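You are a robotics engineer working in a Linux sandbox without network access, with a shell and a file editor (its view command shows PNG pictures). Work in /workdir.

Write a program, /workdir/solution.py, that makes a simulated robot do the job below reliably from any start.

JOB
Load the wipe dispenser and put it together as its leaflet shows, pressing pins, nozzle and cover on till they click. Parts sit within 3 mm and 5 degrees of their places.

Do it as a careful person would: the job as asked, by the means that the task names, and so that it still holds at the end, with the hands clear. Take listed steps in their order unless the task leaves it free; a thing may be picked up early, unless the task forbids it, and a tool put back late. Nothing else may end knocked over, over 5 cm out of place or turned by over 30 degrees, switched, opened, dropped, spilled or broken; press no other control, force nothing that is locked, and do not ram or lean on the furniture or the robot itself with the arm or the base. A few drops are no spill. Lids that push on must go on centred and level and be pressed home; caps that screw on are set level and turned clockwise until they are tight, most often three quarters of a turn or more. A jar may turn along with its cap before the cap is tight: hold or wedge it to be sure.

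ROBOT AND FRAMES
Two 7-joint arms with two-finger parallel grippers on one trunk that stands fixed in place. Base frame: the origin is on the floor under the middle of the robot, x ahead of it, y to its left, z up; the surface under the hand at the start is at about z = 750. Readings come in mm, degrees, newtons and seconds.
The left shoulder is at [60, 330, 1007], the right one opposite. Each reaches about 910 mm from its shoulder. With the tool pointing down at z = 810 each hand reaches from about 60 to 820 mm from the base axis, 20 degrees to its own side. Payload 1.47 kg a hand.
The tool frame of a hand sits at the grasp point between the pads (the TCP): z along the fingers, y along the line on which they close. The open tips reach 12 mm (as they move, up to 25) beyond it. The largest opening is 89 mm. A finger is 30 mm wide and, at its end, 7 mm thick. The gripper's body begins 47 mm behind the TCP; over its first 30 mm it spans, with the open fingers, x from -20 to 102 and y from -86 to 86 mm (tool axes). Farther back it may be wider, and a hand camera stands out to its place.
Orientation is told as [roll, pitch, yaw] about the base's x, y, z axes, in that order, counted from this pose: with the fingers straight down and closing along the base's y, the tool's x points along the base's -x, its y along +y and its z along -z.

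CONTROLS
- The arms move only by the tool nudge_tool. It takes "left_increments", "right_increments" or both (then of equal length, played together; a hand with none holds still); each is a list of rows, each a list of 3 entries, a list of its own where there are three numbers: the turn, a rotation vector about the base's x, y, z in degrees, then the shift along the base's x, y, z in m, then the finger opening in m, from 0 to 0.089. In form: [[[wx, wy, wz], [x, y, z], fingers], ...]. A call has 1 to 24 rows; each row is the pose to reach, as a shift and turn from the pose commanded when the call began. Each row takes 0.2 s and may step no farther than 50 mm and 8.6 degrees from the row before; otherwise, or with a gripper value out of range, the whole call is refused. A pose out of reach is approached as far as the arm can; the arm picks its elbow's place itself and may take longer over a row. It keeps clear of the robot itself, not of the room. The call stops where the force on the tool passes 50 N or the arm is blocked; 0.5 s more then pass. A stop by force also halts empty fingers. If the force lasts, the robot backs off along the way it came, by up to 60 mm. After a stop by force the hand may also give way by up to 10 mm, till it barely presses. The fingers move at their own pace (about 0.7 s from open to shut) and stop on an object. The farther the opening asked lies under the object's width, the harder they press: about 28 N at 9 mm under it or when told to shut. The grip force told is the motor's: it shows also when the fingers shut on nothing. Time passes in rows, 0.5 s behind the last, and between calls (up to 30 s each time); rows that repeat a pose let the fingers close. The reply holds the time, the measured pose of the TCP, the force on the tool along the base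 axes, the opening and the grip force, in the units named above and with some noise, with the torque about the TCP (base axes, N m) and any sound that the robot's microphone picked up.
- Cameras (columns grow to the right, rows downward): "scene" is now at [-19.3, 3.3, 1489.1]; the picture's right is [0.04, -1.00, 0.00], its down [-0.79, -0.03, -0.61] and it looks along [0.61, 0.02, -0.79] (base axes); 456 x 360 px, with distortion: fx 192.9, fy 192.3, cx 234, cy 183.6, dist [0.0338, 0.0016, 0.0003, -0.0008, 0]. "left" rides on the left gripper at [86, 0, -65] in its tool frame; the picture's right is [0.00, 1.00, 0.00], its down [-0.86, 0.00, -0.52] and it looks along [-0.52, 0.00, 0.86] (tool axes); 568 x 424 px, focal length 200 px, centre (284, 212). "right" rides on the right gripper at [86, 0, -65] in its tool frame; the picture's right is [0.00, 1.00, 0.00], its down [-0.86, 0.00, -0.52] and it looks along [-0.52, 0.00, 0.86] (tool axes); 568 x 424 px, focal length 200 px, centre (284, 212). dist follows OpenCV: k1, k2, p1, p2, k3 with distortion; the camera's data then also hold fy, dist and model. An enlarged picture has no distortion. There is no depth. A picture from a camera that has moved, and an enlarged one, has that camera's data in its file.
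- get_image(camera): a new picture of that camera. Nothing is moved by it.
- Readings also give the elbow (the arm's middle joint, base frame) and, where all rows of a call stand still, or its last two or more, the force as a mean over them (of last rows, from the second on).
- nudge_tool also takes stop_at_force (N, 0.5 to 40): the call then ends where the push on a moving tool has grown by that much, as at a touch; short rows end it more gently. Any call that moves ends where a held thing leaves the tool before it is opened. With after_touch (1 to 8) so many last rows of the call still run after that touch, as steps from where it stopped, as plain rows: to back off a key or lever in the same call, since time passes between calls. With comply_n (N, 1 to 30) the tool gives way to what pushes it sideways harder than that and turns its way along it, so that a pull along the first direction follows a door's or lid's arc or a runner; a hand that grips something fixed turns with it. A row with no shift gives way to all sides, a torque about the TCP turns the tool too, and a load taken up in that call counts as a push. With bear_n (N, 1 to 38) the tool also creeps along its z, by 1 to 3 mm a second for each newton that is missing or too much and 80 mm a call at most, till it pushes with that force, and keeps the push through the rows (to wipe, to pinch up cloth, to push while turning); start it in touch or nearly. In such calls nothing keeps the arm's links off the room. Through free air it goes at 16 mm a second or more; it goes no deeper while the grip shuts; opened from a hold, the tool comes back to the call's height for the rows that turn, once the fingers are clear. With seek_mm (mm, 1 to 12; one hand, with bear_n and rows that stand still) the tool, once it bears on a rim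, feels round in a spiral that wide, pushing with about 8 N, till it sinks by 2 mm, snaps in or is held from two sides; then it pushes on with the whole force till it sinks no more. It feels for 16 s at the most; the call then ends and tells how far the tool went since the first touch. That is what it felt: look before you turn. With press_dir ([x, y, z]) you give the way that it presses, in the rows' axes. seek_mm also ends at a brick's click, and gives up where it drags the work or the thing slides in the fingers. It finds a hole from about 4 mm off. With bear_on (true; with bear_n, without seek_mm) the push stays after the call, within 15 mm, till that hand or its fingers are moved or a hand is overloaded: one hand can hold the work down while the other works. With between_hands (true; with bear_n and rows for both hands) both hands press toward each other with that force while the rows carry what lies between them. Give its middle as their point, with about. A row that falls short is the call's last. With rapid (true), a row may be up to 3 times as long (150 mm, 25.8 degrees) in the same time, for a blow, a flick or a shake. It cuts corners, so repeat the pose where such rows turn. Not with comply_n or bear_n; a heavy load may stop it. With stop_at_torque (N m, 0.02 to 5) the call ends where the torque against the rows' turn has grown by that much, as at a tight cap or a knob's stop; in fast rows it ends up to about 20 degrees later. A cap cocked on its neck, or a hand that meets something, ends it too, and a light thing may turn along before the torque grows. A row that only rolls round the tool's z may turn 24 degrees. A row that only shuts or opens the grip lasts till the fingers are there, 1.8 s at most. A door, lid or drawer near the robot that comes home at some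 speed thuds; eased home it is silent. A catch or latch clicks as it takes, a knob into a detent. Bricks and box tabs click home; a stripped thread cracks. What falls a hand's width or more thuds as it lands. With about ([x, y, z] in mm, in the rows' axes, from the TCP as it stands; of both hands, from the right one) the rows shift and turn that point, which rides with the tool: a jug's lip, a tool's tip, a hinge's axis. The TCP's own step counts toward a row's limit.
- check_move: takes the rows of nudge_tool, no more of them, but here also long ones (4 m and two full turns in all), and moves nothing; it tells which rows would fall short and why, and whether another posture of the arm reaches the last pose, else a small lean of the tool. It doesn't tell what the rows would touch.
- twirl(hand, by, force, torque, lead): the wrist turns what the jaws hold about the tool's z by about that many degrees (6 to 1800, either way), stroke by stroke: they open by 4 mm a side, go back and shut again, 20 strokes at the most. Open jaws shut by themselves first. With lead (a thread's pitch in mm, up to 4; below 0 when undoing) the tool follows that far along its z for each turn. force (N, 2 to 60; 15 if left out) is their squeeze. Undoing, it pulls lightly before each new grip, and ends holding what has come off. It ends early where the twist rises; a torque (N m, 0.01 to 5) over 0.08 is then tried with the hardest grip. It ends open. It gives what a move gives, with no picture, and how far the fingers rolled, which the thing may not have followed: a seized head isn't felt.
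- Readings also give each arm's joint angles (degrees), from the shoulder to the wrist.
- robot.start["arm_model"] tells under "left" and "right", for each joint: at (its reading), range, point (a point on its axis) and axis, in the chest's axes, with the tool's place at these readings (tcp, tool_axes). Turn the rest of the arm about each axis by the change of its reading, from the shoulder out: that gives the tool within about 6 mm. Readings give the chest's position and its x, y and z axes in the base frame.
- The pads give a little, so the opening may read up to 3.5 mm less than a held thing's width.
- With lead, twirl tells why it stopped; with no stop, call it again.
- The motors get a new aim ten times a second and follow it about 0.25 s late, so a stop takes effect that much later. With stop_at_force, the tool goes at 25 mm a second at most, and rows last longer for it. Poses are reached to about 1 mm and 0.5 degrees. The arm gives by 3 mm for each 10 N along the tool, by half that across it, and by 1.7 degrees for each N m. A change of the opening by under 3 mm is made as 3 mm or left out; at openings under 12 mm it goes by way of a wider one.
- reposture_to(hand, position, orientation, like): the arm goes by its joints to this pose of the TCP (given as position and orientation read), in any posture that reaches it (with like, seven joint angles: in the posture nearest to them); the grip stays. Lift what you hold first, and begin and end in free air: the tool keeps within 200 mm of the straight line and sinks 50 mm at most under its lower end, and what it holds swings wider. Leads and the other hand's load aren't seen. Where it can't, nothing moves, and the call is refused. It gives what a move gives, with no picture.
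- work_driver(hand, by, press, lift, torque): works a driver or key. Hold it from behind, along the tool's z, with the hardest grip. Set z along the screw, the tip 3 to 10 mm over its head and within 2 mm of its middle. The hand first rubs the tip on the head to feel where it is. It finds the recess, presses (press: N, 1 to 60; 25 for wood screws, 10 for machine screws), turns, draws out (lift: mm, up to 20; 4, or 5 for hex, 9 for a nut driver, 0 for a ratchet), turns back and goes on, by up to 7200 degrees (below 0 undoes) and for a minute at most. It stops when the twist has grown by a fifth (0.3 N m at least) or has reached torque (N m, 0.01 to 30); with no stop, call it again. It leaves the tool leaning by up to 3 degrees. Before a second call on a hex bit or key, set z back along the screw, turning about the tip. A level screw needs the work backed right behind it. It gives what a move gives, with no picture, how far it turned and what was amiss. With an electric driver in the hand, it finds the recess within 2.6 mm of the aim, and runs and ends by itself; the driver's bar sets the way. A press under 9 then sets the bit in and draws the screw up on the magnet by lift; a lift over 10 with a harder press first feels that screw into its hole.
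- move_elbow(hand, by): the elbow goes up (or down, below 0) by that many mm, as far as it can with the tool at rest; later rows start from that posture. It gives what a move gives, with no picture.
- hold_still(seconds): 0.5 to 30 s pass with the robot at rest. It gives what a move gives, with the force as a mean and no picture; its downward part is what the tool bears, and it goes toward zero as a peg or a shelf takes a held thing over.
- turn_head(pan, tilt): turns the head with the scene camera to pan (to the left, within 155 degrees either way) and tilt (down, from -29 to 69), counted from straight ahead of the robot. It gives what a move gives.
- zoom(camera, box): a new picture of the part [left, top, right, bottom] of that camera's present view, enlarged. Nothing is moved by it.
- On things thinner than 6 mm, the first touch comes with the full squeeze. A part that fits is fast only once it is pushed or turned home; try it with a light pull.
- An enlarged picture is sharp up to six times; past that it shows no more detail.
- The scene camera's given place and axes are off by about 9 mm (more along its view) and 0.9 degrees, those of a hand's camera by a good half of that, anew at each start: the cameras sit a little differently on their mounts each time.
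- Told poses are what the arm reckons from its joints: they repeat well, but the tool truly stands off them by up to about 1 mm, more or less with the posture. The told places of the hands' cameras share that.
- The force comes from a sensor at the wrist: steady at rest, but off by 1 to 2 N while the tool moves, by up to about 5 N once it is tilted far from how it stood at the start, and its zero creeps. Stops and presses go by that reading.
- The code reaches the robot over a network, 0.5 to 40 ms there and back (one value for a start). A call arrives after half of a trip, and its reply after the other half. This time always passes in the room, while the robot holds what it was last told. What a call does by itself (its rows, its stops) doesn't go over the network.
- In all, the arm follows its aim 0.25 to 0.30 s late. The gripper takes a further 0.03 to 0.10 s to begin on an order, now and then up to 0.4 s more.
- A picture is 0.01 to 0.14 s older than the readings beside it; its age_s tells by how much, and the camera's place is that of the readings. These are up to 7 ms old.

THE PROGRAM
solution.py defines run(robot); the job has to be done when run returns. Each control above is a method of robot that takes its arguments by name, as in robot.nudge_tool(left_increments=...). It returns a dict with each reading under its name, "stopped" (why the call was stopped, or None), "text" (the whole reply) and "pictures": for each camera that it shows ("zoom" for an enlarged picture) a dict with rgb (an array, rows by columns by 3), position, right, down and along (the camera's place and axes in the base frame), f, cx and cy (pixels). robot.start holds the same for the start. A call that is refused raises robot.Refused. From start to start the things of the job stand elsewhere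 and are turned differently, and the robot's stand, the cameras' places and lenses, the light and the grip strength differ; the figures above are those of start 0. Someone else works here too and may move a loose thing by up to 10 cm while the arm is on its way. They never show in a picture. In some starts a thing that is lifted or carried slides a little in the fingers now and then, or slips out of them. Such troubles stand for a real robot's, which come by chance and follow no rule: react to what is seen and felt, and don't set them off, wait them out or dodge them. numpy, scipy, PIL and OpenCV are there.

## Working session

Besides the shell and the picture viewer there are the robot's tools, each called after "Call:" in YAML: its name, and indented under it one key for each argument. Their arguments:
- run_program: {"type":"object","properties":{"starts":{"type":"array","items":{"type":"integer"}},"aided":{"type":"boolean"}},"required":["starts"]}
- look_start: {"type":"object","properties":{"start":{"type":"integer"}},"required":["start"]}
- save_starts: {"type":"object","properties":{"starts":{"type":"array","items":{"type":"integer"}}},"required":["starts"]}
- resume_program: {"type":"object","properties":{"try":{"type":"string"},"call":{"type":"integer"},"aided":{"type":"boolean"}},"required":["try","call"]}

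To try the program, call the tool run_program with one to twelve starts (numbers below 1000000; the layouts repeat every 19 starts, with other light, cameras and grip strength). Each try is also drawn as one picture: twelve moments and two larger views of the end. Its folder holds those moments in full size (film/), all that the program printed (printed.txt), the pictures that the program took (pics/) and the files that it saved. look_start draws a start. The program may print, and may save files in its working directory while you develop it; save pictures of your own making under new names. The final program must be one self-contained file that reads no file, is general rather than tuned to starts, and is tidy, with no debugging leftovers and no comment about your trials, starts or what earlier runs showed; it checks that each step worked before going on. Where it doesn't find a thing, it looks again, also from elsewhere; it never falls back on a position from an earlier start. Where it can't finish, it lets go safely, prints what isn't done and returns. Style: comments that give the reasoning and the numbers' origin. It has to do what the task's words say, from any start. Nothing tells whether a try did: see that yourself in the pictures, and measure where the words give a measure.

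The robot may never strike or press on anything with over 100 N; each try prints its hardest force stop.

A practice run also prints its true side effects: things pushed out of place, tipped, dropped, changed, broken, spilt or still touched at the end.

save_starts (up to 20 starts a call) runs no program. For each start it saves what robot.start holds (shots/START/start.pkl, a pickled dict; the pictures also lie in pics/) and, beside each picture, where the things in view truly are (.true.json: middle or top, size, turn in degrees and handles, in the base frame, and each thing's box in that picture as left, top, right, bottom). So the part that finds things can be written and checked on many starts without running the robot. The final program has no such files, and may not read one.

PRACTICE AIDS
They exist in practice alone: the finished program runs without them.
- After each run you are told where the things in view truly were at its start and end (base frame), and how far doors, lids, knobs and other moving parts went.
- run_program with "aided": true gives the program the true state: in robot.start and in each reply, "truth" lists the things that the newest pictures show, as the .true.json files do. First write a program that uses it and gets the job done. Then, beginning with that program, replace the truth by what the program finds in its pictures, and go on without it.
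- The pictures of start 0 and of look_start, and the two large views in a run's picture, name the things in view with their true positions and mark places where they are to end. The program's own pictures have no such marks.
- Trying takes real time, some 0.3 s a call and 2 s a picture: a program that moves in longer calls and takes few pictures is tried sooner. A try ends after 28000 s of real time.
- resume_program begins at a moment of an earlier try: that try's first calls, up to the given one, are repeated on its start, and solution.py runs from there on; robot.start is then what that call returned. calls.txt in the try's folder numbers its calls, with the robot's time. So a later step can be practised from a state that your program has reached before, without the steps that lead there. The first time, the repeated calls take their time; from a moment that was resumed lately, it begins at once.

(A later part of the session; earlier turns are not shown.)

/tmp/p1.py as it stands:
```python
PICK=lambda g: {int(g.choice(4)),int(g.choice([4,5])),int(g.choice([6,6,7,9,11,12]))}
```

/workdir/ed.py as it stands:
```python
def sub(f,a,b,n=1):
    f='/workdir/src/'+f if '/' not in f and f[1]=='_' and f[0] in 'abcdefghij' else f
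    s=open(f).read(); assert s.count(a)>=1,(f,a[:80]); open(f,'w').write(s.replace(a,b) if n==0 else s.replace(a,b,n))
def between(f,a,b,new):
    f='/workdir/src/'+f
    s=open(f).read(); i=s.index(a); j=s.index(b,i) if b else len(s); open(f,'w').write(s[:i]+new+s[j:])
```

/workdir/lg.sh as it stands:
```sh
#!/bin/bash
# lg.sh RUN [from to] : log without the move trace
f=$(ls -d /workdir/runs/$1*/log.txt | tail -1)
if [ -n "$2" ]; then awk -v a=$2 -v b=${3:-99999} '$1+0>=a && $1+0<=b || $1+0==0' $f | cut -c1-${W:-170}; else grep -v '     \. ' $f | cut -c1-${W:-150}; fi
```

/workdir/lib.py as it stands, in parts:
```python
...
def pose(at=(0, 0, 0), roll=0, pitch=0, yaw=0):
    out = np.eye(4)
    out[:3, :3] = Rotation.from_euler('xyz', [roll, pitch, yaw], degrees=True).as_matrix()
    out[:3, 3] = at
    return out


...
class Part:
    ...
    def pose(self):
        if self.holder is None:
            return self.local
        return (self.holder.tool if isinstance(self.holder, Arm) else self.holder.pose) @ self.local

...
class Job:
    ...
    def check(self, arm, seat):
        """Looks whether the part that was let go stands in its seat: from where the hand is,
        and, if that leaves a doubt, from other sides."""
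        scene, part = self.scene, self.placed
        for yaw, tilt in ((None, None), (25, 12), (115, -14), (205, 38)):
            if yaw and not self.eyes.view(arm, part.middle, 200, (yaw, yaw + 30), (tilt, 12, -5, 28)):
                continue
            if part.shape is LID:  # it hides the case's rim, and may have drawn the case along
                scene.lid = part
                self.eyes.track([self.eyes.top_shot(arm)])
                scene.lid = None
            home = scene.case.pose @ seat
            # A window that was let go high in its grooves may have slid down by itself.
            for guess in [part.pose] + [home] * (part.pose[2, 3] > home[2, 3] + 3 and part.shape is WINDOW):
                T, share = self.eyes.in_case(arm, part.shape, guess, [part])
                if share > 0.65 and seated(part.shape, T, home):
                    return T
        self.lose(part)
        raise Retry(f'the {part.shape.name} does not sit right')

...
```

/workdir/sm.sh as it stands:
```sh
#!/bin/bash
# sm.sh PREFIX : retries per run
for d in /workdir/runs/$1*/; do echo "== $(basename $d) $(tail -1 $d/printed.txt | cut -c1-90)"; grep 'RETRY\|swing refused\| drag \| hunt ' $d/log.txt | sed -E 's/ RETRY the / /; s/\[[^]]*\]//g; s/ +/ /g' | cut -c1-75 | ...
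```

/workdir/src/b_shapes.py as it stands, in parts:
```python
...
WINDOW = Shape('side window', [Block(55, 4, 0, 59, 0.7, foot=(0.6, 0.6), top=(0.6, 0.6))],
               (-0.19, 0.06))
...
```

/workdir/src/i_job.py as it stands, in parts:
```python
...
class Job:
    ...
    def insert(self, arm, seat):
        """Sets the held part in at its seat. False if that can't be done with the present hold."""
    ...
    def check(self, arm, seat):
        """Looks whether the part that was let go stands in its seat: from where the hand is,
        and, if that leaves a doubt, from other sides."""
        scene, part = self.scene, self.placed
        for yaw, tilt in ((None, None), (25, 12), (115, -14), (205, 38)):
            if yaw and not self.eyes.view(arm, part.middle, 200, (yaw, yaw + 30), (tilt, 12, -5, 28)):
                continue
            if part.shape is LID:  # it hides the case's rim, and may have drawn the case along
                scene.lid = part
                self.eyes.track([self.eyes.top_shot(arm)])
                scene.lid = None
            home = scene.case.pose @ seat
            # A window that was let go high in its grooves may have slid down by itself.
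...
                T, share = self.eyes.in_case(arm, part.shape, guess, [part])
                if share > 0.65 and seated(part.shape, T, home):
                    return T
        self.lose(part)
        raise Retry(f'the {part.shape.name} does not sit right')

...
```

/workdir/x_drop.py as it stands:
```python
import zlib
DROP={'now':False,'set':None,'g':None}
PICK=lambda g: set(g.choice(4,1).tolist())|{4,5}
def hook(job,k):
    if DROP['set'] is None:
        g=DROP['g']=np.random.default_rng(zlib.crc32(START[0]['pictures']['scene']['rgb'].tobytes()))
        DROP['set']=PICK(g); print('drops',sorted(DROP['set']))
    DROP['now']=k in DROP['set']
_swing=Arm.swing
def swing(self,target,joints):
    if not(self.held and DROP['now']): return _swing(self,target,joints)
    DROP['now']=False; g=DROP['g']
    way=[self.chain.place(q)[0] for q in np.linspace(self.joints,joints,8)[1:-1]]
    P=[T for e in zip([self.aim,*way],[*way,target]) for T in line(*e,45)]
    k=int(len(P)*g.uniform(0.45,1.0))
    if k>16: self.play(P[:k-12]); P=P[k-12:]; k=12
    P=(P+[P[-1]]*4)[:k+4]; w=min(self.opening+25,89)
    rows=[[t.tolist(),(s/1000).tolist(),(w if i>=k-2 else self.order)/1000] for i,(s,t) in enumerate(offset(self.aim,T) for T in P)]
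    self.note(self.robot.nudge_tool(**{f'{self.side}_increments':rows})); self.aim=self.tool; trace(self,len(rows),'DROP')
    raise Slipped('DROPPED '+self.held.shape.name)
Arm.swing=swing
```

Call:
run_program:
  starts: [59,61,62,65,66,70,71,75]
  aided: true

```text
start 59: the program ran to its end; ended at 279 s after 172 calls; force stops 0; side effects: none; picture: runs/028_start59/film.png
truly, at the start (base frame, mm): moisture pad middle [560.0, 225.0, 775.0], turned -90.0 degrees; wipe refill middle [451.0, 231.0, 770.0], turned -70.0 degrees; wipe refill middle [308.0, 251.0, 770.0], turned -98.0 degrees; weight plate middle [365.0, -206.0, 769.0], turned 8.0 degrees; side window middle [455.0, 376.0, 792.0], turned 0.0 degrees; side window middle [455.0, 336.0, 792.0], turned 0.0 degrees; dispenser lid middle [579.0, -267.0, 773.0], turned -117.0 degrees; corner pin middle [286.0, -129.0, 763.0], turned -95.0 degrees; corner pin middle [397.0, -327.0, 770.0], turned -10.0 degrees; corner pin middle [483.0, -377.0, 770.0], turned -4.0 degrees; corner pin middle [479.0, -229.0, 770.0], turned -71.0 degrees; nozzle middle [286.0, 138.0, 765.0], turned -81.0 degrees; nozzle cover middle [319.0, -340.0, 775.0], turned -61.0 degrees; dispenser case middle [500.0, 10.0, 798.0], turned -90.0 degrees; dispenser parts board middle [455.0, 10.0, 764.0], turned -90.0 degrees; dispenser leaflet middle [721.0, 50.0, 883.0], turned -90.0 degrees
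truly, at the end (base frame, mm): moisture pad middle [500.0, 9.0, 779.0], turned -90.0 degrees; wipe refill middle [451.0, 231.0, 770.0], turned -70.0 degrees; wipe refill middle [308.0, 251.0, 770.0], turned -98.0 degrees; weight plate middle [365.0, -206.0, 769.0], turned 8.0 degrees; side window middle [455.0, 376.0, 792.0], turned 0.0 degrees; side window middle [455.0, 336.0, 792.0], turned 0.0 degrees; dispenser lid middle [579.0, -267.0, 773.0], turned -117.0 degrees; corner pin middle [324.0, -71.0, 770.0], turned -151.0 degrees; corner pin middle [397.0, -327.0, 770.0], turned -10.0 degrees; corner pin middle [483.0, -377.0, 770.0], turned -4.0 degrees; corner pin middle [479.0, -229.0, 770.0], turned -71.0 degrees; nozzle middle [286.0, 138.0, 765.0], turned -80.0 degrees; nozzle cover middle [319.0, -340.0, 775.0], turned -61.0 degrees; dispenser case middle [500.0, 10.0, 798.0], turned -90.0 degrees; dispenser parts board middle [455.0, 10.0, 764.0], turned -90.0 degrees; dispenser leaflet middle [721.0, 50.0, 883.0], turned -90.0 degrees
truly, parts that move: navy bottle lid turns from 0 (shut) to 150 (open) degrees: -0 at the start, -0 to -0 on the way, -0 at the end
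drops [0, 5, 12]
FAILED at 0 TypeError("can't multiply sequence by non-int of type 'numpy.bool'")

start 61: the program ran to its end; ended at 147 s after 103 calls; force stops 0; side effects: none; picture: runs/028_start61/film.png
truly, at the start (base frame, mm): moisture pad middle [560.0, 175.0, 775.0], turned -90.0 degrees; wipe refill middle [474.0, 134.0, 770.0], turned -93.0 degrees; wipe refill middle [373.0, 164.0, 770.0], turned 89.0 degrees; weight plate middle [354.0, -94.0, 769.0], turned 113.0 degrees; side window middle [455.0, 326.0, 792.0], turned 0.0 degrees; side window middle [455.0, 286.0, 792.0], turned 0.0 degrees; dispenser lid middle [550.0, -265.0, 773.0], turned -90.0 degrees; corner pin middle [307.0, -229.0, 770.0], turned 120.0 degrees; corner pin middle [505.0, -376.0, 770.0], turned 54.0 degrees; corner pin middle [483.0, -153.0, 770.0], turned 30.0 degrees; corner pin middle [355.0, -347.0, 770.0], turned -121.0 degrees; nozzle middle [317.0, -292.0, 770.0], turned 34.0 degrees; nozzle cover middle [331.0, -407.0, 775.0], turned 133.0 degrees; dispenser case middle [500.0, -40.0, 798.0], turned -90.0 degrees; dispenser parts board middle [455.0, -40.0, 764.0], turned -90.0 degrees; dispenser leaflet middle [721.0, 0.0, 883.0], turned -90.0 degrees
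truly, at the end (base frame, mm): moisture pad middle [501.0, -40.0, 779.0], turned -90.0 degrees; wipe refill middle [474.0, 134.0, 770.0], turned -93.0 degrees; wipe refill middle [373.0, 164.0, 770.0], turned 89.0 degrees; weight plate middle [354.0, -94.0, 769.0], turned 113.0 degrees; side window middle [455.0, 325.0, 792.0], turned 0.0 degrees; side window middle [455.0, 285.0, 792.0], turned 0.0 degrees; dispenser lid middle [550.0, -265.0, 773.0], turned -90.0 degrees; corner pin middle [305.0, -230.0, 770.0], turned -150.0 degrees; corner pin middle [506.0, -377.0, 770.0], turned -35.0 degrees; corner pin middle [484.0, -155.0, 770.0], turned -59.0 degrees; corner pin middle [357.0, -348.0, 770.0], turned -31.0 degrees; nozzle middle [317.0, -292.0, 770.0], turned 34.0 degrees; nozzle cover middle [331.0, -407.0, 775.0], turned 132.0 degrees; dispenser case middle [500.0, -40.0, 798.0], turned -90.0 degrees; dispenser parts board middle [455.0, -40.0, 764.0], turned -90.0 degrees; dispenser leaflet middle [721.0, 0.0, 883.0], turned -90.0 degrees
truly, parts that move: navy bottle lid turns from 0 (shut) to 150 (open) degrees: -0 at the start, -0 to -0 on the way, -0 at the end
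drops [2, 4, 7]
FAILED at 0 TypeError("can't multiply sequence by non-int of type 'numpy.bool'")

start 62: the program ran to its end; ended at 113 s after 78 calls; force stops 0; side effects: none; picture: runs/028_start62/film.png
truly, at the start (base frame, mm): moisture pad middle [710.0, 325.0, 775.0], turned -90.0 degrees; wipe refill middle [610.0, 325.0, 770.0], turned -90.0 degrees; wipe refill middle [488.0, 375.0, 770.0], turned 6.0 degrees; weight plate middle [533.0, 190.0, 769.0], turned 1.0 degrees; side window middle [605.0, 476.0, 792.0], turned 0.0 degrees; side window middle [605.0, 436.0, 792.0], turned 0.0 degrees; dispenser lid middle [700.0, -115.0, 773.0], turned -90.0 degrees; corner pin middle [572.0, -98.0, 770.0], turned -117.0 degrees; corner pin middle [460.0, -123.0, 770.0], turned -55.0 degrees; corner pin middle [553.0, -63.0, 770.0], turned -150.0 degrees; corner pin middle [627.0, -225.0, 770.0], turned 167.0 degrees; nozzle middle [522.0, -141.0, 770.0], turned -7.0 degrees; nozzle cover middle [547.0, -207.0, 775.0], turned 10.0 degrees; dispenser case middle [650.0, 110.0, 798.0], turned -90.0 degrees; dispenser parts board middle [605.0, 110.0, 764.0], turned -90.0 degrees
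truly, at the end (base frame, mm): moisture pad middle [649.0, 110.0, 779.0], turned -90.0 degrees; wipe refill middle [610.0, 325.0, 770.0], turned -90.0 degrees; wipe refill middle [488.0, 375.0, 770.0], turned 6.0 degrees; weight plate middle [533.0, 190.0, 769.0], turned 1.0 degrees; side window middle [605.0, 475.0, 792.0], turned 0.0 degrees; side window middle [605.0, 435.0, 792.0], turned 0.0 degrees; dispenser lid middle [700.0, -115.0, 773.0], turned -90.0 degrees; corner pin middle [574.0, -99.0, 770.0], turned -27.0 degrees; corner pin middle [458.0, -125.0, 770.0], turned -145.0 degrees; corner pin middle [554.0, -65.0, 770.0], turned -61.0 degrees; corner pin middle [626.0, -227.0, 770.0], turned -103.0 degrees; nozzle middle [522.0, -141.0, 770.0], turned -7.0 degrees; nozzle cover middle [547.0, -207.0, 775.0], turned 10.0 degrees; dispenser case middle [650.0, 110.0, 798.0], turned -90.0 degrees; dispenser parts board middle [605.0, 110.0, 764.0], turned -90.0 degrees; dispenser leaflet middle [871.0, 150.0, 883.0], turned -90.0 degrees
drops [3, 5, 6]
FAILED at 0 TypeError("can't multiply sequence by non-int of type 'numpy.bool'")

start 65: the program ran to its end; ended at 120 s after 80 calls; force stops 0; side effects: none; picture: runs/028_start65/film.png
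truly, at the start (base frame, mm): moisture pad middle [560.0, 175.0, 775.0], turned -90.0 degrees; wipe refill middle [460.0, 175.0, 770.0], turned -90.0 degrees; wipe refill middle [324.0, 265.0, 770.0], turned 68.0 degrees; weight plate middle [291.0, -109.0, 768.0], turned 88.0 degrees; side window middle [455.0, 326.0, 792.0], turned 0.0 degrees; side window middle [455.0, 286.0, 792.0], turned 0.0 degrees; dispenser lid middle [550.0, -265.0, 773.0], turned -90.0 degrees; corner pin middle [423.0, 4.0, 770.0], turned -59.0 degrees; corner pin middle [418.0, -235.0, 770.0], turned -144.0 degrees; corner pin middle [402.0, -307.0, 770.0], turned -47.0 degrees; corner pin middle [348.0, -183.0, 770.0], turned -114.0 degrees; nozzle middle [403.0, -144.0, 770.0], turned 114.0 degrees; nozzle cover middle [473.0, -402.0, 775.0], turned -66.0 degrees; dispenser case middle [500.0, -40.0, 798.0], turned -90.0 degrees; dispenser parts board middle [455.0, -40.0, 764.0], turned -90.0 degrees; navy bottle lid middle [845.0, -366.0, 922.0], turned to -0.0 degrees (shut 0.0, open 150.0)
truly, at the end (base frame, mm): moisture pad middle [500.0, -41.0, 779.0], turned 90.0 degrees; wipe refill middle [460.0, 175.0, 770.0], turned -90.0 degrees; wipe refill middle [324.0, 265.0, 770.0], turned 68.0 degrees; weight plate middle [291.0, -109.0, 768.0], turned 88.0 degrees; side window middle [455.0, 326.0, 792.0], turned 0.0 degrees; side window middle [455.0, 286.0, 792.0], turned 0.0 degrees; dispenser lid middle [550.0, -265.0, 773.0], turned -90.0 degrees; corner pin middle [423.0, 4.0, 770.0], turned -59.0 degrees; corner pin middle [418.0, -235.0, 770.0], turned -144.0 degrees; corner pin middle [402.0, -307.0, 770.0], turned -47.0 degrees; corner pin middle [348.0, -183.0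, 770.0], turned -114.0 degrees; nozzle middle [403.0, -144.0, 770.0], turned 114.0 degrees; nozzle cover middle [473.0, -402.0, 775.0], turned -66.0 degrees; dispenser case middle [500.0, -40.0, 798.0], turned -90.0 degrees; dispenser parts board middle [455.0, -40.0, 764.0], turned -90.0 degrees; dispenser leaflet middle [721.0, 0.0, 883.0], turned -90.0 degrees
truly, parts that move: navy bottle lid turns from 0 (shut) to 150 (open) degrees: -0 at the start, -0 to -0 on the way, -0 at the end
drops [3, 4, 9]
FAILED at 0 TypeError("can't multiply sequence by non-int of type 'numpy.bool'")

start 66: the program ran to its end; ended at 146 s after 106 calls; force stops 0; side effects: none; picture: runs/028_start66/film.png
truly, at the start (base frame, mm): moisture pad middle [510.0, 225.0, 775.0], turned -90.0 degrees; wipe refill middle [410.0, 225.0, 770.0], turned -90.0 degrees; wipe refill middle [287.0, 232.0, 770.0], turned 59.0 degrees; weight plate middle [336.0, 11.0, 769.0], turned -113.0 degrees; side window middle [405.0, 376.0, 792.0], turned 0.0 degrees; side window middle [405.0, 336.0, 792.0], turned 0.0 degrees; dispenser lid middle [500.0, -215.0, 773.0], turned -90.0 degrees; corner pin middle [296.0, -316.0, 770.0], turned -157.0 degrees; corner pin middle [364.0, -107.0, 770.0], turned -61.0 degrees; corner pin middle [430.0, -157.0, 770.0], turned -87.0 degrees; corner pin middle [384.0, -369.0, 770.0], turned -145.0 degrees; nozzle middle [232.0, -261.0, 764.0], turned 139.0 degrees; nozzle cover middle [236.0, -133.0, 772.0], turned 101.0 degrees; dispenser case middle [450.0, 10.0, 798.0], turned -90.0 degrees; dispenser leaflet middle [671.0, 50.0, 883.0], turned -90.0 degrees; dispenser parts board middle [405.0, 10.0, 764.0], turned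 -90.0 degrees
truly, at the end (base frame, mm): moisture pad middle [450.0, 10.0, 779.0], turned -90.0 degrees; wipe refill middle [410.0, 225.0, 770.0], turned -90.0 degrees; wipe refill middle [287.0, 232.0, 770.0], turned 59.0 degrees; weight plate middle [336.0, 11.0, 769.0], turned -113.0 degrees; side window middle [405.0, 376.0, 792.0], turned 0.0 degrees; side window middle [405.0, 336.0, 792.0], turned 0.0 degrees; dispenser lid middle [500.0, -215.0, 773.0], turned -90.0 degrees; corner pin middle [296.0, -316.0, 770.0], turned -157.0 degrees; corner pin middle [364.0, -107.0, 770.0], turned -61.0 degrees; corner pin middle [430.0, -157.0, 770.0], turned -87.0 degrees; corner pin middle [384.0, -369.0, 770.0], turned -145.0 degrees; nozzle middle [232.0, -261.0, 764.0], turned 139.0 degrees; nozzle cover middle [236.0, -133.0, 772.0], turned 101.0 degrees; dispenser case middle [450.0, 10.0, 798.0], turned -90.0 degrees; dispenser parts board middle [405.0, 10.0, 764.0], turned -90.0 degrees; dispenser leaflet middle [671.0, 50.0, 883.0], turned -90.0 degrees
truly, parts that move: navy bottle lid turns from 0 (shut) to 150 (open) degrees: -0 at the start, -0 to -0 on the way, -0 at the end
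drops [0, 4, 11]
FAILED at 0 TypeError("can't multiply sequence by non-int of type 'numpy.bool'")

start 70: the program ran to its end; ended at 113 s after 80 calls; force stops 0; side effects: none; picture: runs/028_start70/film.png
truly, at the start (base frame, mm): moisture pad middle [710.0, 225.0, 775.0], turned -90.0 degrees; wipe refill middle [610.0, 225.0, 770.0], turned -90.0 degrees; wipe refill middle [518.0, 204.0, 770.0], turned 83.0 degrees; weight plate middle [491.0, -62.0, 769.0], turned -74.0 degrees; side window middle [605.0, 376.0, 792.0], turned 0.0 degrees; side window middle [605.0, 336.0, 792.0], turned 0.0 degrees; dispenser lid middle [711.0, -297.0, 773.0], turned 119.0 degrees; corner pin middle [470.0, 65.0, 770.0], turned -123.0 degrees; corner pin middle [529.0, -275.0, 770.0], turned -152.0 degrees; corner pin middle [481.0, -335.0, 770.0], turned 142.0 degrees; corner pin middle [551.0, -222.0, 770.0], turned -21.0 degrees; nozzle middle [541.0, 54.0, 770.0], turned 99.0 degrees; nozzle cover middle [588.0, -333.0, 775.0], turned 88.0 degrees; dispenser case middle [650.0, 10.0, 798.0], turned -90.0 degrees; dispenser parts board middle [605.0, 10.0, 764.0], turned -90.0 degrees
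truly, at the end (base frame, mm): moisture pad middle [651.0, 9.0, 779.0], turned -90.0 degrees; wipe refill middle [610.0, 225.0, 770.0], turned -90.0 degrees; wipe refill middle [518.0, 204.0, 770.0], turned 83.0 degrees; weight plate middle [491.0, -62.0, 769.0], turned -74.0 degrees; side window middle [605.0, 375.0, 792.0], turned 0.0 degrees; side window middle [605.0, 335.0, 792.0], turned 0.0 degrees; dispenser lid middle [711.0, -297.0, 773.0], turned 119.0 degrees; corner pin middle [472.0, 64.0, 770.0], turned -34.0 degrees; corner pin middle [530.0, -277.0, 770.0], turned -62.0 degrees; corner pin middle [479.0, -336.0, 770.0], turned -128.0 degrees; corner pin middle [550.0, -224.0, 770.0], turned -111.0 degrees; nozzle middle [541.0, 54.0, 770.0], turned 99.0 degrees; nozzle cover middle [588.0, -333.0, 775.0], turned 88.0 degrees; dispenser case middle [650.0, 10.0, 798.0], turned -90.0 degrees; dispenser parts board middle [605.0, 10.0, 764.0], turned -90.0 degrees; dispenser leaflet middle [871.0, 50.0, 883.0], turned -90.0 degrees
drops [3, 4, 6]
FAILED at 0 TypeError("can't multiply sequence by non-int of type 'numpy.bool'")

start 71: the program ran to its end; ended at 181 s after 120 calls; force stops 0; side effects: none; picture: runs/028_start71/film.png
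truly, at the start (base frame, mm): moisture pad middle [560.0, 175.0, 775.0], turned -90.0 degrees; wipe refill middle [460.0, 175.0, 770.0], turned -90.0 degrees; wipe refill middle [369.0, 208.0, 770.0], turned 85.0 degrees; weight plate middle [329.0, 16.0, 769.0], turned 36.0 degrees; side window middle [455.0, 326.0, 792.0], turned 0.0 degrees; side window middle [455.0, 286.0, 792.0], turned 0.0 degrees; dispenser lid middle [522.0, -310.0, 773.0], turned 93.0 degrees; corner pin middle [395.0, -75.0, 770.0], turned 135.0 degrees; corner pin middle [274.0, -324.0, 763.0], turned 174.0 degrees; corner pin middle [409.0, -411.0, 770.0], turned 122.0 degrees; corner pin middle [463.0, -160.0, 770.0], turned -131.0 degrees; nozzle middle [335.0, -377.0, 770.0], turned 162.0 degrees; nozzle cover middle [411.0, -198.0, 775.0], turned -12.0 degrees; dispenser case middle [500.0, -40.0, 798.0], turned -90.0 degrees; dispenser parts board middle [455.0, -40.0, 764.0], turned -90.0 degrees; dispenser leaflet middle [721.0, 0.0, 883.0], turned -90.0 degrees
truly, at the end (base frame, mm): moisture pad middle [500.0, -41.0, 779.0], turned 90.0 degrees; wipe refill middle [460.0, 175.0, 770.0], turned -90.0 degrees; wipe refill middle [369.0, 208.0, 770.0], turned 85.0 degrees; weight plate middle [329.0, 16.0, 769.0], turned 36.0 degrees; side window middle [455.0, 325.0, 792.0], turned 0.0 degrees; side window middle [455.0, 285.0, 792.0], turned 0.0 degrees; dispenser lid middle [522.0, -310.0, 773.0], turned 93.0 degrees; corner pin middle [393.0, -76.0, 770.0], turned -135.0 degrees; corner pin middle [274.0, -324.0, 763.0], turned 174.0 degrees; corner pin middle [407.0, -412.0, 770.0], turned -148.0 degrees; corner pin middle [462.0, -159.0, 770.0], turned 139.0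 degrees; nozzle middle [335.0, -377.0, 770.0], turned 162.0 degrees; nozzle cover middle [411.0, -198.0, 775.0], turned -12.0 degrees; dispenser case middle [500.0, -40.0, 798.0], turned -90.0 degrees; dispenser parts board middle [455.0, -40.0, 764.0], turned -90.0 degrees; dispenser leaflet middle [721.0, 0.0, 883.0], turned -90.0 degrees
drops [0, 5, 9]
FAILED at 0 TypeError("can't multiply sequence by non-int of type 'numpy.bool'")

start 75: the program ran to its end; ended at 164 s after 107 calls; force stops 0; side effects: none; picture: runs/028_start75/film.png
truly, at the start (base frame, mm): moisture pad middle [660.0, 175.0, 775.0], turned -90.0 degrees; wipe refill middle [458.0, 121.0, 770.0], turned 61.0 degrees; wipe refill middle [461.0, 280.0, 770.0], turned -114.0 degrees; weight plate middle [422.0, -49.0, 769.0], turned 124.0 degrees; side window middle [555.0, 326.0, 792.0], turned 0.0 degrees; side window middle [555.0, 286.0, 792.0], turned 0.0 degrees; dispenser lid middle [650.0, -265.0, 773.0], turned -90.0 degrees; corner pin middle [510.0, -421.0, 770.0], turned -82.0 degrees; corner pin middle [430.0, -142.0, 770.0], turned 140.0 degrees; corner pin middle [507.0, -169.0, 770.0], turned -144.0 degrees; corner pin middle [373.0, -380.0, 758.0], turned -176.0 degrees; nozzle middle [537.0, -380.0, 770.0], turned -2.0 degrees; nozzle cover middle [448.0, -351.0, 775.0], turned -117.0 degrees; dispenser case middle [600.0, -40.0, 798.0], turned -90.0 degrees; dispenser parts board middle [555.0, -40.0, 764.0], turned -90.0 degrees; dispenser leaflet middle [821.0, 0.0, 883.0], turned -90.0 degrees
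truly, at the end (base frame, mm): moisture pad middle [600.0, -41.0, 779.0], turned 90.0 degrees; wipe refill middle [458.0, 121.0, 770.0], turned 61.0 degrees; wipe refill middle [461.0, 280.0, 770.0], turned -114.0 degrees; weight plate middle [422.0, -49.0, 769.0], turned 124.0 degrees; side window middle [555.0, 326.0, 792.0], turned 0.0 degrees; side window middle [555.0, 286.0, 792.0], turned 0.0 degrees; dispenser lid middle [650.0, -265.0, 773.0], turned -90.0 degrees; corner pin middle [512.0, -421.0, 770.0], turned 7.0 degrees; corner pin middle [428.0, -143.0, 770.0], turned -131.0 degrees; corner pin middle [508.0, -171.0, 770.0], turned -55.0 degrees; corner pin middle [430.0, -242.0, 770.0], turned -30.0 degrees; nozzle middle [537.0, -380.0, 770.0], turned -2.0 degrees; nozzle cover middle [448.0, -351.0, 775.0], turned -117.0 degrees; dispenser case middle [600.0, -40.0, 798.0], turned -90.0 degrees; dispenser parts board middle [555.0, -40.0, 764.0], turned -90.0 degrees; dispenser leaflet middle [821.0, 0.0, 883.0], turned -90.0 degrees
drops [3, 4, 12]
FAILED at 0 TypeError("can't multiply sequence by non-int of type 'numpy.bool'")
```

```bash
cd /workdir && cat > /tmp/e8.py <<'EOF'
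import sys; sys.path.insert(0,'/workdir')
from ed import *
sub('i_job.py',"""            for guess in [part.pose] + [home] * (part.pose[2, 3] > home[2, 3] + 3 and part.shape is WINDOW):
""","""            slid = part.shape is WINDOW and part.pose[2, 3] > home[2, 3] + 3
            for guess in (part.pose, home) if slid else (part.pose,):
""")
EOF
python3 /tmp/e8.py; python3 build.py dev x_run.py x_drop.py /tmp/p1.py
```

```text
2166 lines
```

Call:
run_program:
  starts: [59,62]
  aided: true

```text
start 59: the program ran to its end; ended at 991 s after 687 calls; force stops 0; side effects: none; picture: runs/029_start59/film.png
truly, at the start (base frame, mm): moisture pad middle [560.0, 225.0, 775.0], turned -90.0 degrees; wipe refill middle [451.0, 231.0, 770.0], turned -70.0 degrees; wipe refill middle [308.0, 251.0, 770.0], turned -98.0 degrees; weight plate middle [365.0, -206.0, 769.0], turned 8.0 degrees; side window middle [455.0, 376.0, 792.0], turned 0.0 degrees; side window middle [455.0, 336.0, 792.0], turned 0.0 degrees; dispenser lid middle [579.0, -267.0, 773.0], turned -117.0 degrees; corner pin middle [286.0, -129.0, 763.0], turned -95.0 degrees; corner pin middle [397.0, -327.0, 770.0], turned -10.0 degrees; corner pin middle [483.0, -377.0, 770.0], turned -4.0 degrees; corner pin middle [479.0, -229.0, 770.0], turned -71.0 degrees; nozzle middle [286.0, 138.0, 765.0], turned -81.0 degrees; nozzle cover middle [319.0, -340.0, 775.0], turned -61.0 degrees; dispenser case middle [500.0, 10.0, 798.0], turned -90.0 degrees; dispenser parts board middle [455.0, 10.0, 764.0], turned -90.0 degrees; dispenser leaflet middle [721.0, 50.0, 883.0], turned -90.0 degrees
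truly, at the end (base frame, mm): moisture pad middle [501.0, 10.0, 779.0], turned 90.0 degrees; wipe refill middle [501.0, 11.0, 792.0], turned -90.0 degrees; wipe refill middle [500.0, 10.0, 808.0], turned -90.0 degrees; weight plate middle [500.0, 10.0, 823.0], turned 90.0 degrees; side window middle [537.0, 10.0, 804.0], turned -90.0 degrees; side window middle [464.0, 10.0, 804.0], turned 90.0 degrees; dispenser lid middle [500.0, 11.0, 839.0], turned -91.0 degrees; corner pin middle [472.0, 86.0, 837.0], turned 62.0 degrees; corner pin middle [529.0, -65.0, 837.0], turned -72.0 degrees; corner pin middle [471.0, -64.0, 837.0], turned 91.0 degrees; corner pin middle [530.0, 85.0, 838.0], turned 33.0 degrees; nozzle middle [500.0, 11.0, 851.0], turned -18.0 degrees; nozzle cover middle [500.0, 11.0, 863.0], turned -115.0 degrees; dispenser case middle [500.0, 10.0, 798.0], turned -90.0 degrees
truly, parts that move: navy bottle lid turns from 0 (shut) to 150 (open) degrees: -0 at the start, -0 to -0 on the way, -0 at the end
drops [2, 4, 7]
DONE

start 62: the program ran to its end; ended at 240 s after 142 calls; force stops 0; side effects: none; picture: runs/029_start62/film.png
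truly, at the start (base frame, mm): moisture pad middle [710.0, 325.0, 775.0], turned -90.0 degrees; wipe refill middle [610.0, 325.0, 770.0], turned -90.0 degrees; wipe refill middle [488.0, 375.0, 770.0], turned 6.0 degrees; weight plate middle [533.0, 190.0, 769.0], turned 1.0 degrees; side window middle [605.0, 476.0, 792.0], turned 0.0 degrees; side window middle [605.0, 436.0, 792.0], turned 0.0 degrees; dispenser lid middle [700.0, -115.0, 773.0], turned -90.0 degrees; corner pin middle [572.0, -98.0, 770.0], turned -117.0 degrees; corner pin middle [460.0, -123.0, 770.0], turned -55.0 degrees; corner pin middle [553.0, -63.0, 770.0], turned -150.0 degrees; corner pin middle [627.0, -225.0, 770.0], turned 167.0 degrees; nozzle middle [522.0, -141.0, 770.0], turned -7.0 degrees; nozzle cover middle [547.0, -207.0, 775.0], turned 10.0 degrees; dispenser case middle [650.0, 110.0, 798.0], turned -90.0 degrees; dispenser parts board middle [605.0, 110.0, 764.0], turned -90.0 degrees
truly, at the end (base frame, mm): moisture pad middle [721.0, 227.0, 767.0], turned -11.0 degrees; wipe refill middle [610.0, 325.0, 770.0], turned -90.0 degrees; wipe refill middle [488.0, 375.0, 770.0], turned 6.0 degrees; weight plate middle [533.0, 190.0, 769.0], turned 1.0 degrees; side window middle [605.0, 475.0, 792.0], turned 0.0 degrees; side window middle [605.0, 435.0, 792.0], turned 0.0 degrees; dispenser lid middle [700.0, -115.0, 773.0], turned -90.0 degrees; corner pin middle [574.0, -99.0, 770.0], turned -27.0 degrees; corner pin middle [481.0, -49.0, 770.0], turned 1.0 degrees; corner pin middle [554.0, -65.0, 770.0], turned -61.0 degrees; corner pin middle [626.0, -227.0, 770.0], turned -103.0 degrees; nozzle middle [522.0, -141.0, 770.0], turned -7.0 degrees; nozzle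 cover middle [547.0, -207.0, 775.0], turned 10.0 degrees; dispenser case middle [650.0, 110.0, 798.0], turned -90.0 degrees; dispenser leaflet middle [879.0, 149.0, 883.0], turned -91.0 degrees; dispenser parts board middle [605.0, 110.0, 764.0], turned -90.0 degrees
drops [0, 4, 12]
FAILED at 0 Retry('the moisture pad lies where the fingers do not fit')
```

```bash
cd /workdir; ./sm.sh 029_; ./lg.sh 029_start62 | sed -n '/STATE 0/,$p' | grep -v '^ *File\|^    [ a-z~^]\|^left\|^right\|^chest\|^head' | head -22 | cut -c1-130
```

```text
== 029_start59 DONE
 115 RETRY DROPPED wipe refill; 176 side window slipped out of the fingers; 191 RETRY DROPPED side window; 205 hunt side window 0.94 3; 227 drag side window ; 234 side window lies where the fingers do not fit; 314 RETRY DROPPED corner pin; 502 corner pin is not where it was; 515 hunt corner pin None 0.0 3;
== 029_start62 FAILED at 0 Retry('the moisture pad lies where the fingers do not fit')
 88 RETRY DROPPED moisture pad; 93 drag moisture pad ; 100 moisture pad lies where the fingers do not fit; 104 drag moisture pad ; 111 moisture pad lies where the fingers do not fit; 115 drag moisture pad ; 122 moisture pad lies where the fingers do not fit; 126 drag moisture pad ; 132 moisture pad lies where the fingers do not fit; 136 moisture pad lies where the fingers do not fit; 139 moisture pad lies where the fingers do not fit; 142 moisture pad lies where the fingers do not fit;
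  75 STATE 0
  75 pick moisture pad left [710.7 323.4 794.1 | 0.1 0.0 89.4] 57.0 73.0 0
  80 far [710.4 325.3 770.0 | -0.1 0.1 -90.6] 1.0
  82 near [710.5 325.4 770.4 | -0.1 0.0 -90.6] 1.0
  85 gripped 53.3 7.4 [-0.01 -0.06 -1.27]
  88 RETRY DROPPED moisture pad
  93 in case [-1.5 1.4 12.3 | 0.3 -0.7 -0.0] 0.22
  93 spot moisture pad [700.5 218.6 762.2 | -0.0 0.0 -18.5] 0.91
  93 found moisture pad [700.5 218.6 762.2 | -0.0 0.0 -18.5]
  93 drag moisture pad [700.5 218.6 762.2 | -0.0 0.0 -18.5] [30.31 17.5   0.  ]
  96 far [699.6 217.6 762.3 | 0.2 -0.1 -18.6] 1.0
 100 RETRY the moisture pad lies where the fingers do not fit
 104 spot moisture pad [710.6 225.9 762.2 | -0.0 -0.0 -20.4] 1.0
 104 found moisture pad [710.6 225.9 762.2 | -0.0 -0.0 -20.4]
 104 drag moisture pad [710.6 225.9 762.2 | -0.0 -0.0 -20.4] [ 30.31 -17.5    0.  ]
 107 far [710.5 224.9 762.2 | 0.1 -0.0 -20.3] 0.99
 111 RETRY the moisture pad lies where the fingers do not fit
 115 spot moisture pad [717.2 216.0 762.2 | -0.0 -0.0 -12.6] 0.97
 115 found moisture pad [717.2 216.0 762.2 | -0.0 -0.0 -12.6]
 115 drag moisture pad [717.2 216.0 762.2 | -0.0 -0.0 -12.6] [-17.5   30.31   0.  ]
 118 far [716.6 214.9 762.0 | 0.1 -0.0 -12.5] 1.0
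 122 RETRY the moisture pad lies where the fingers do not fit
```

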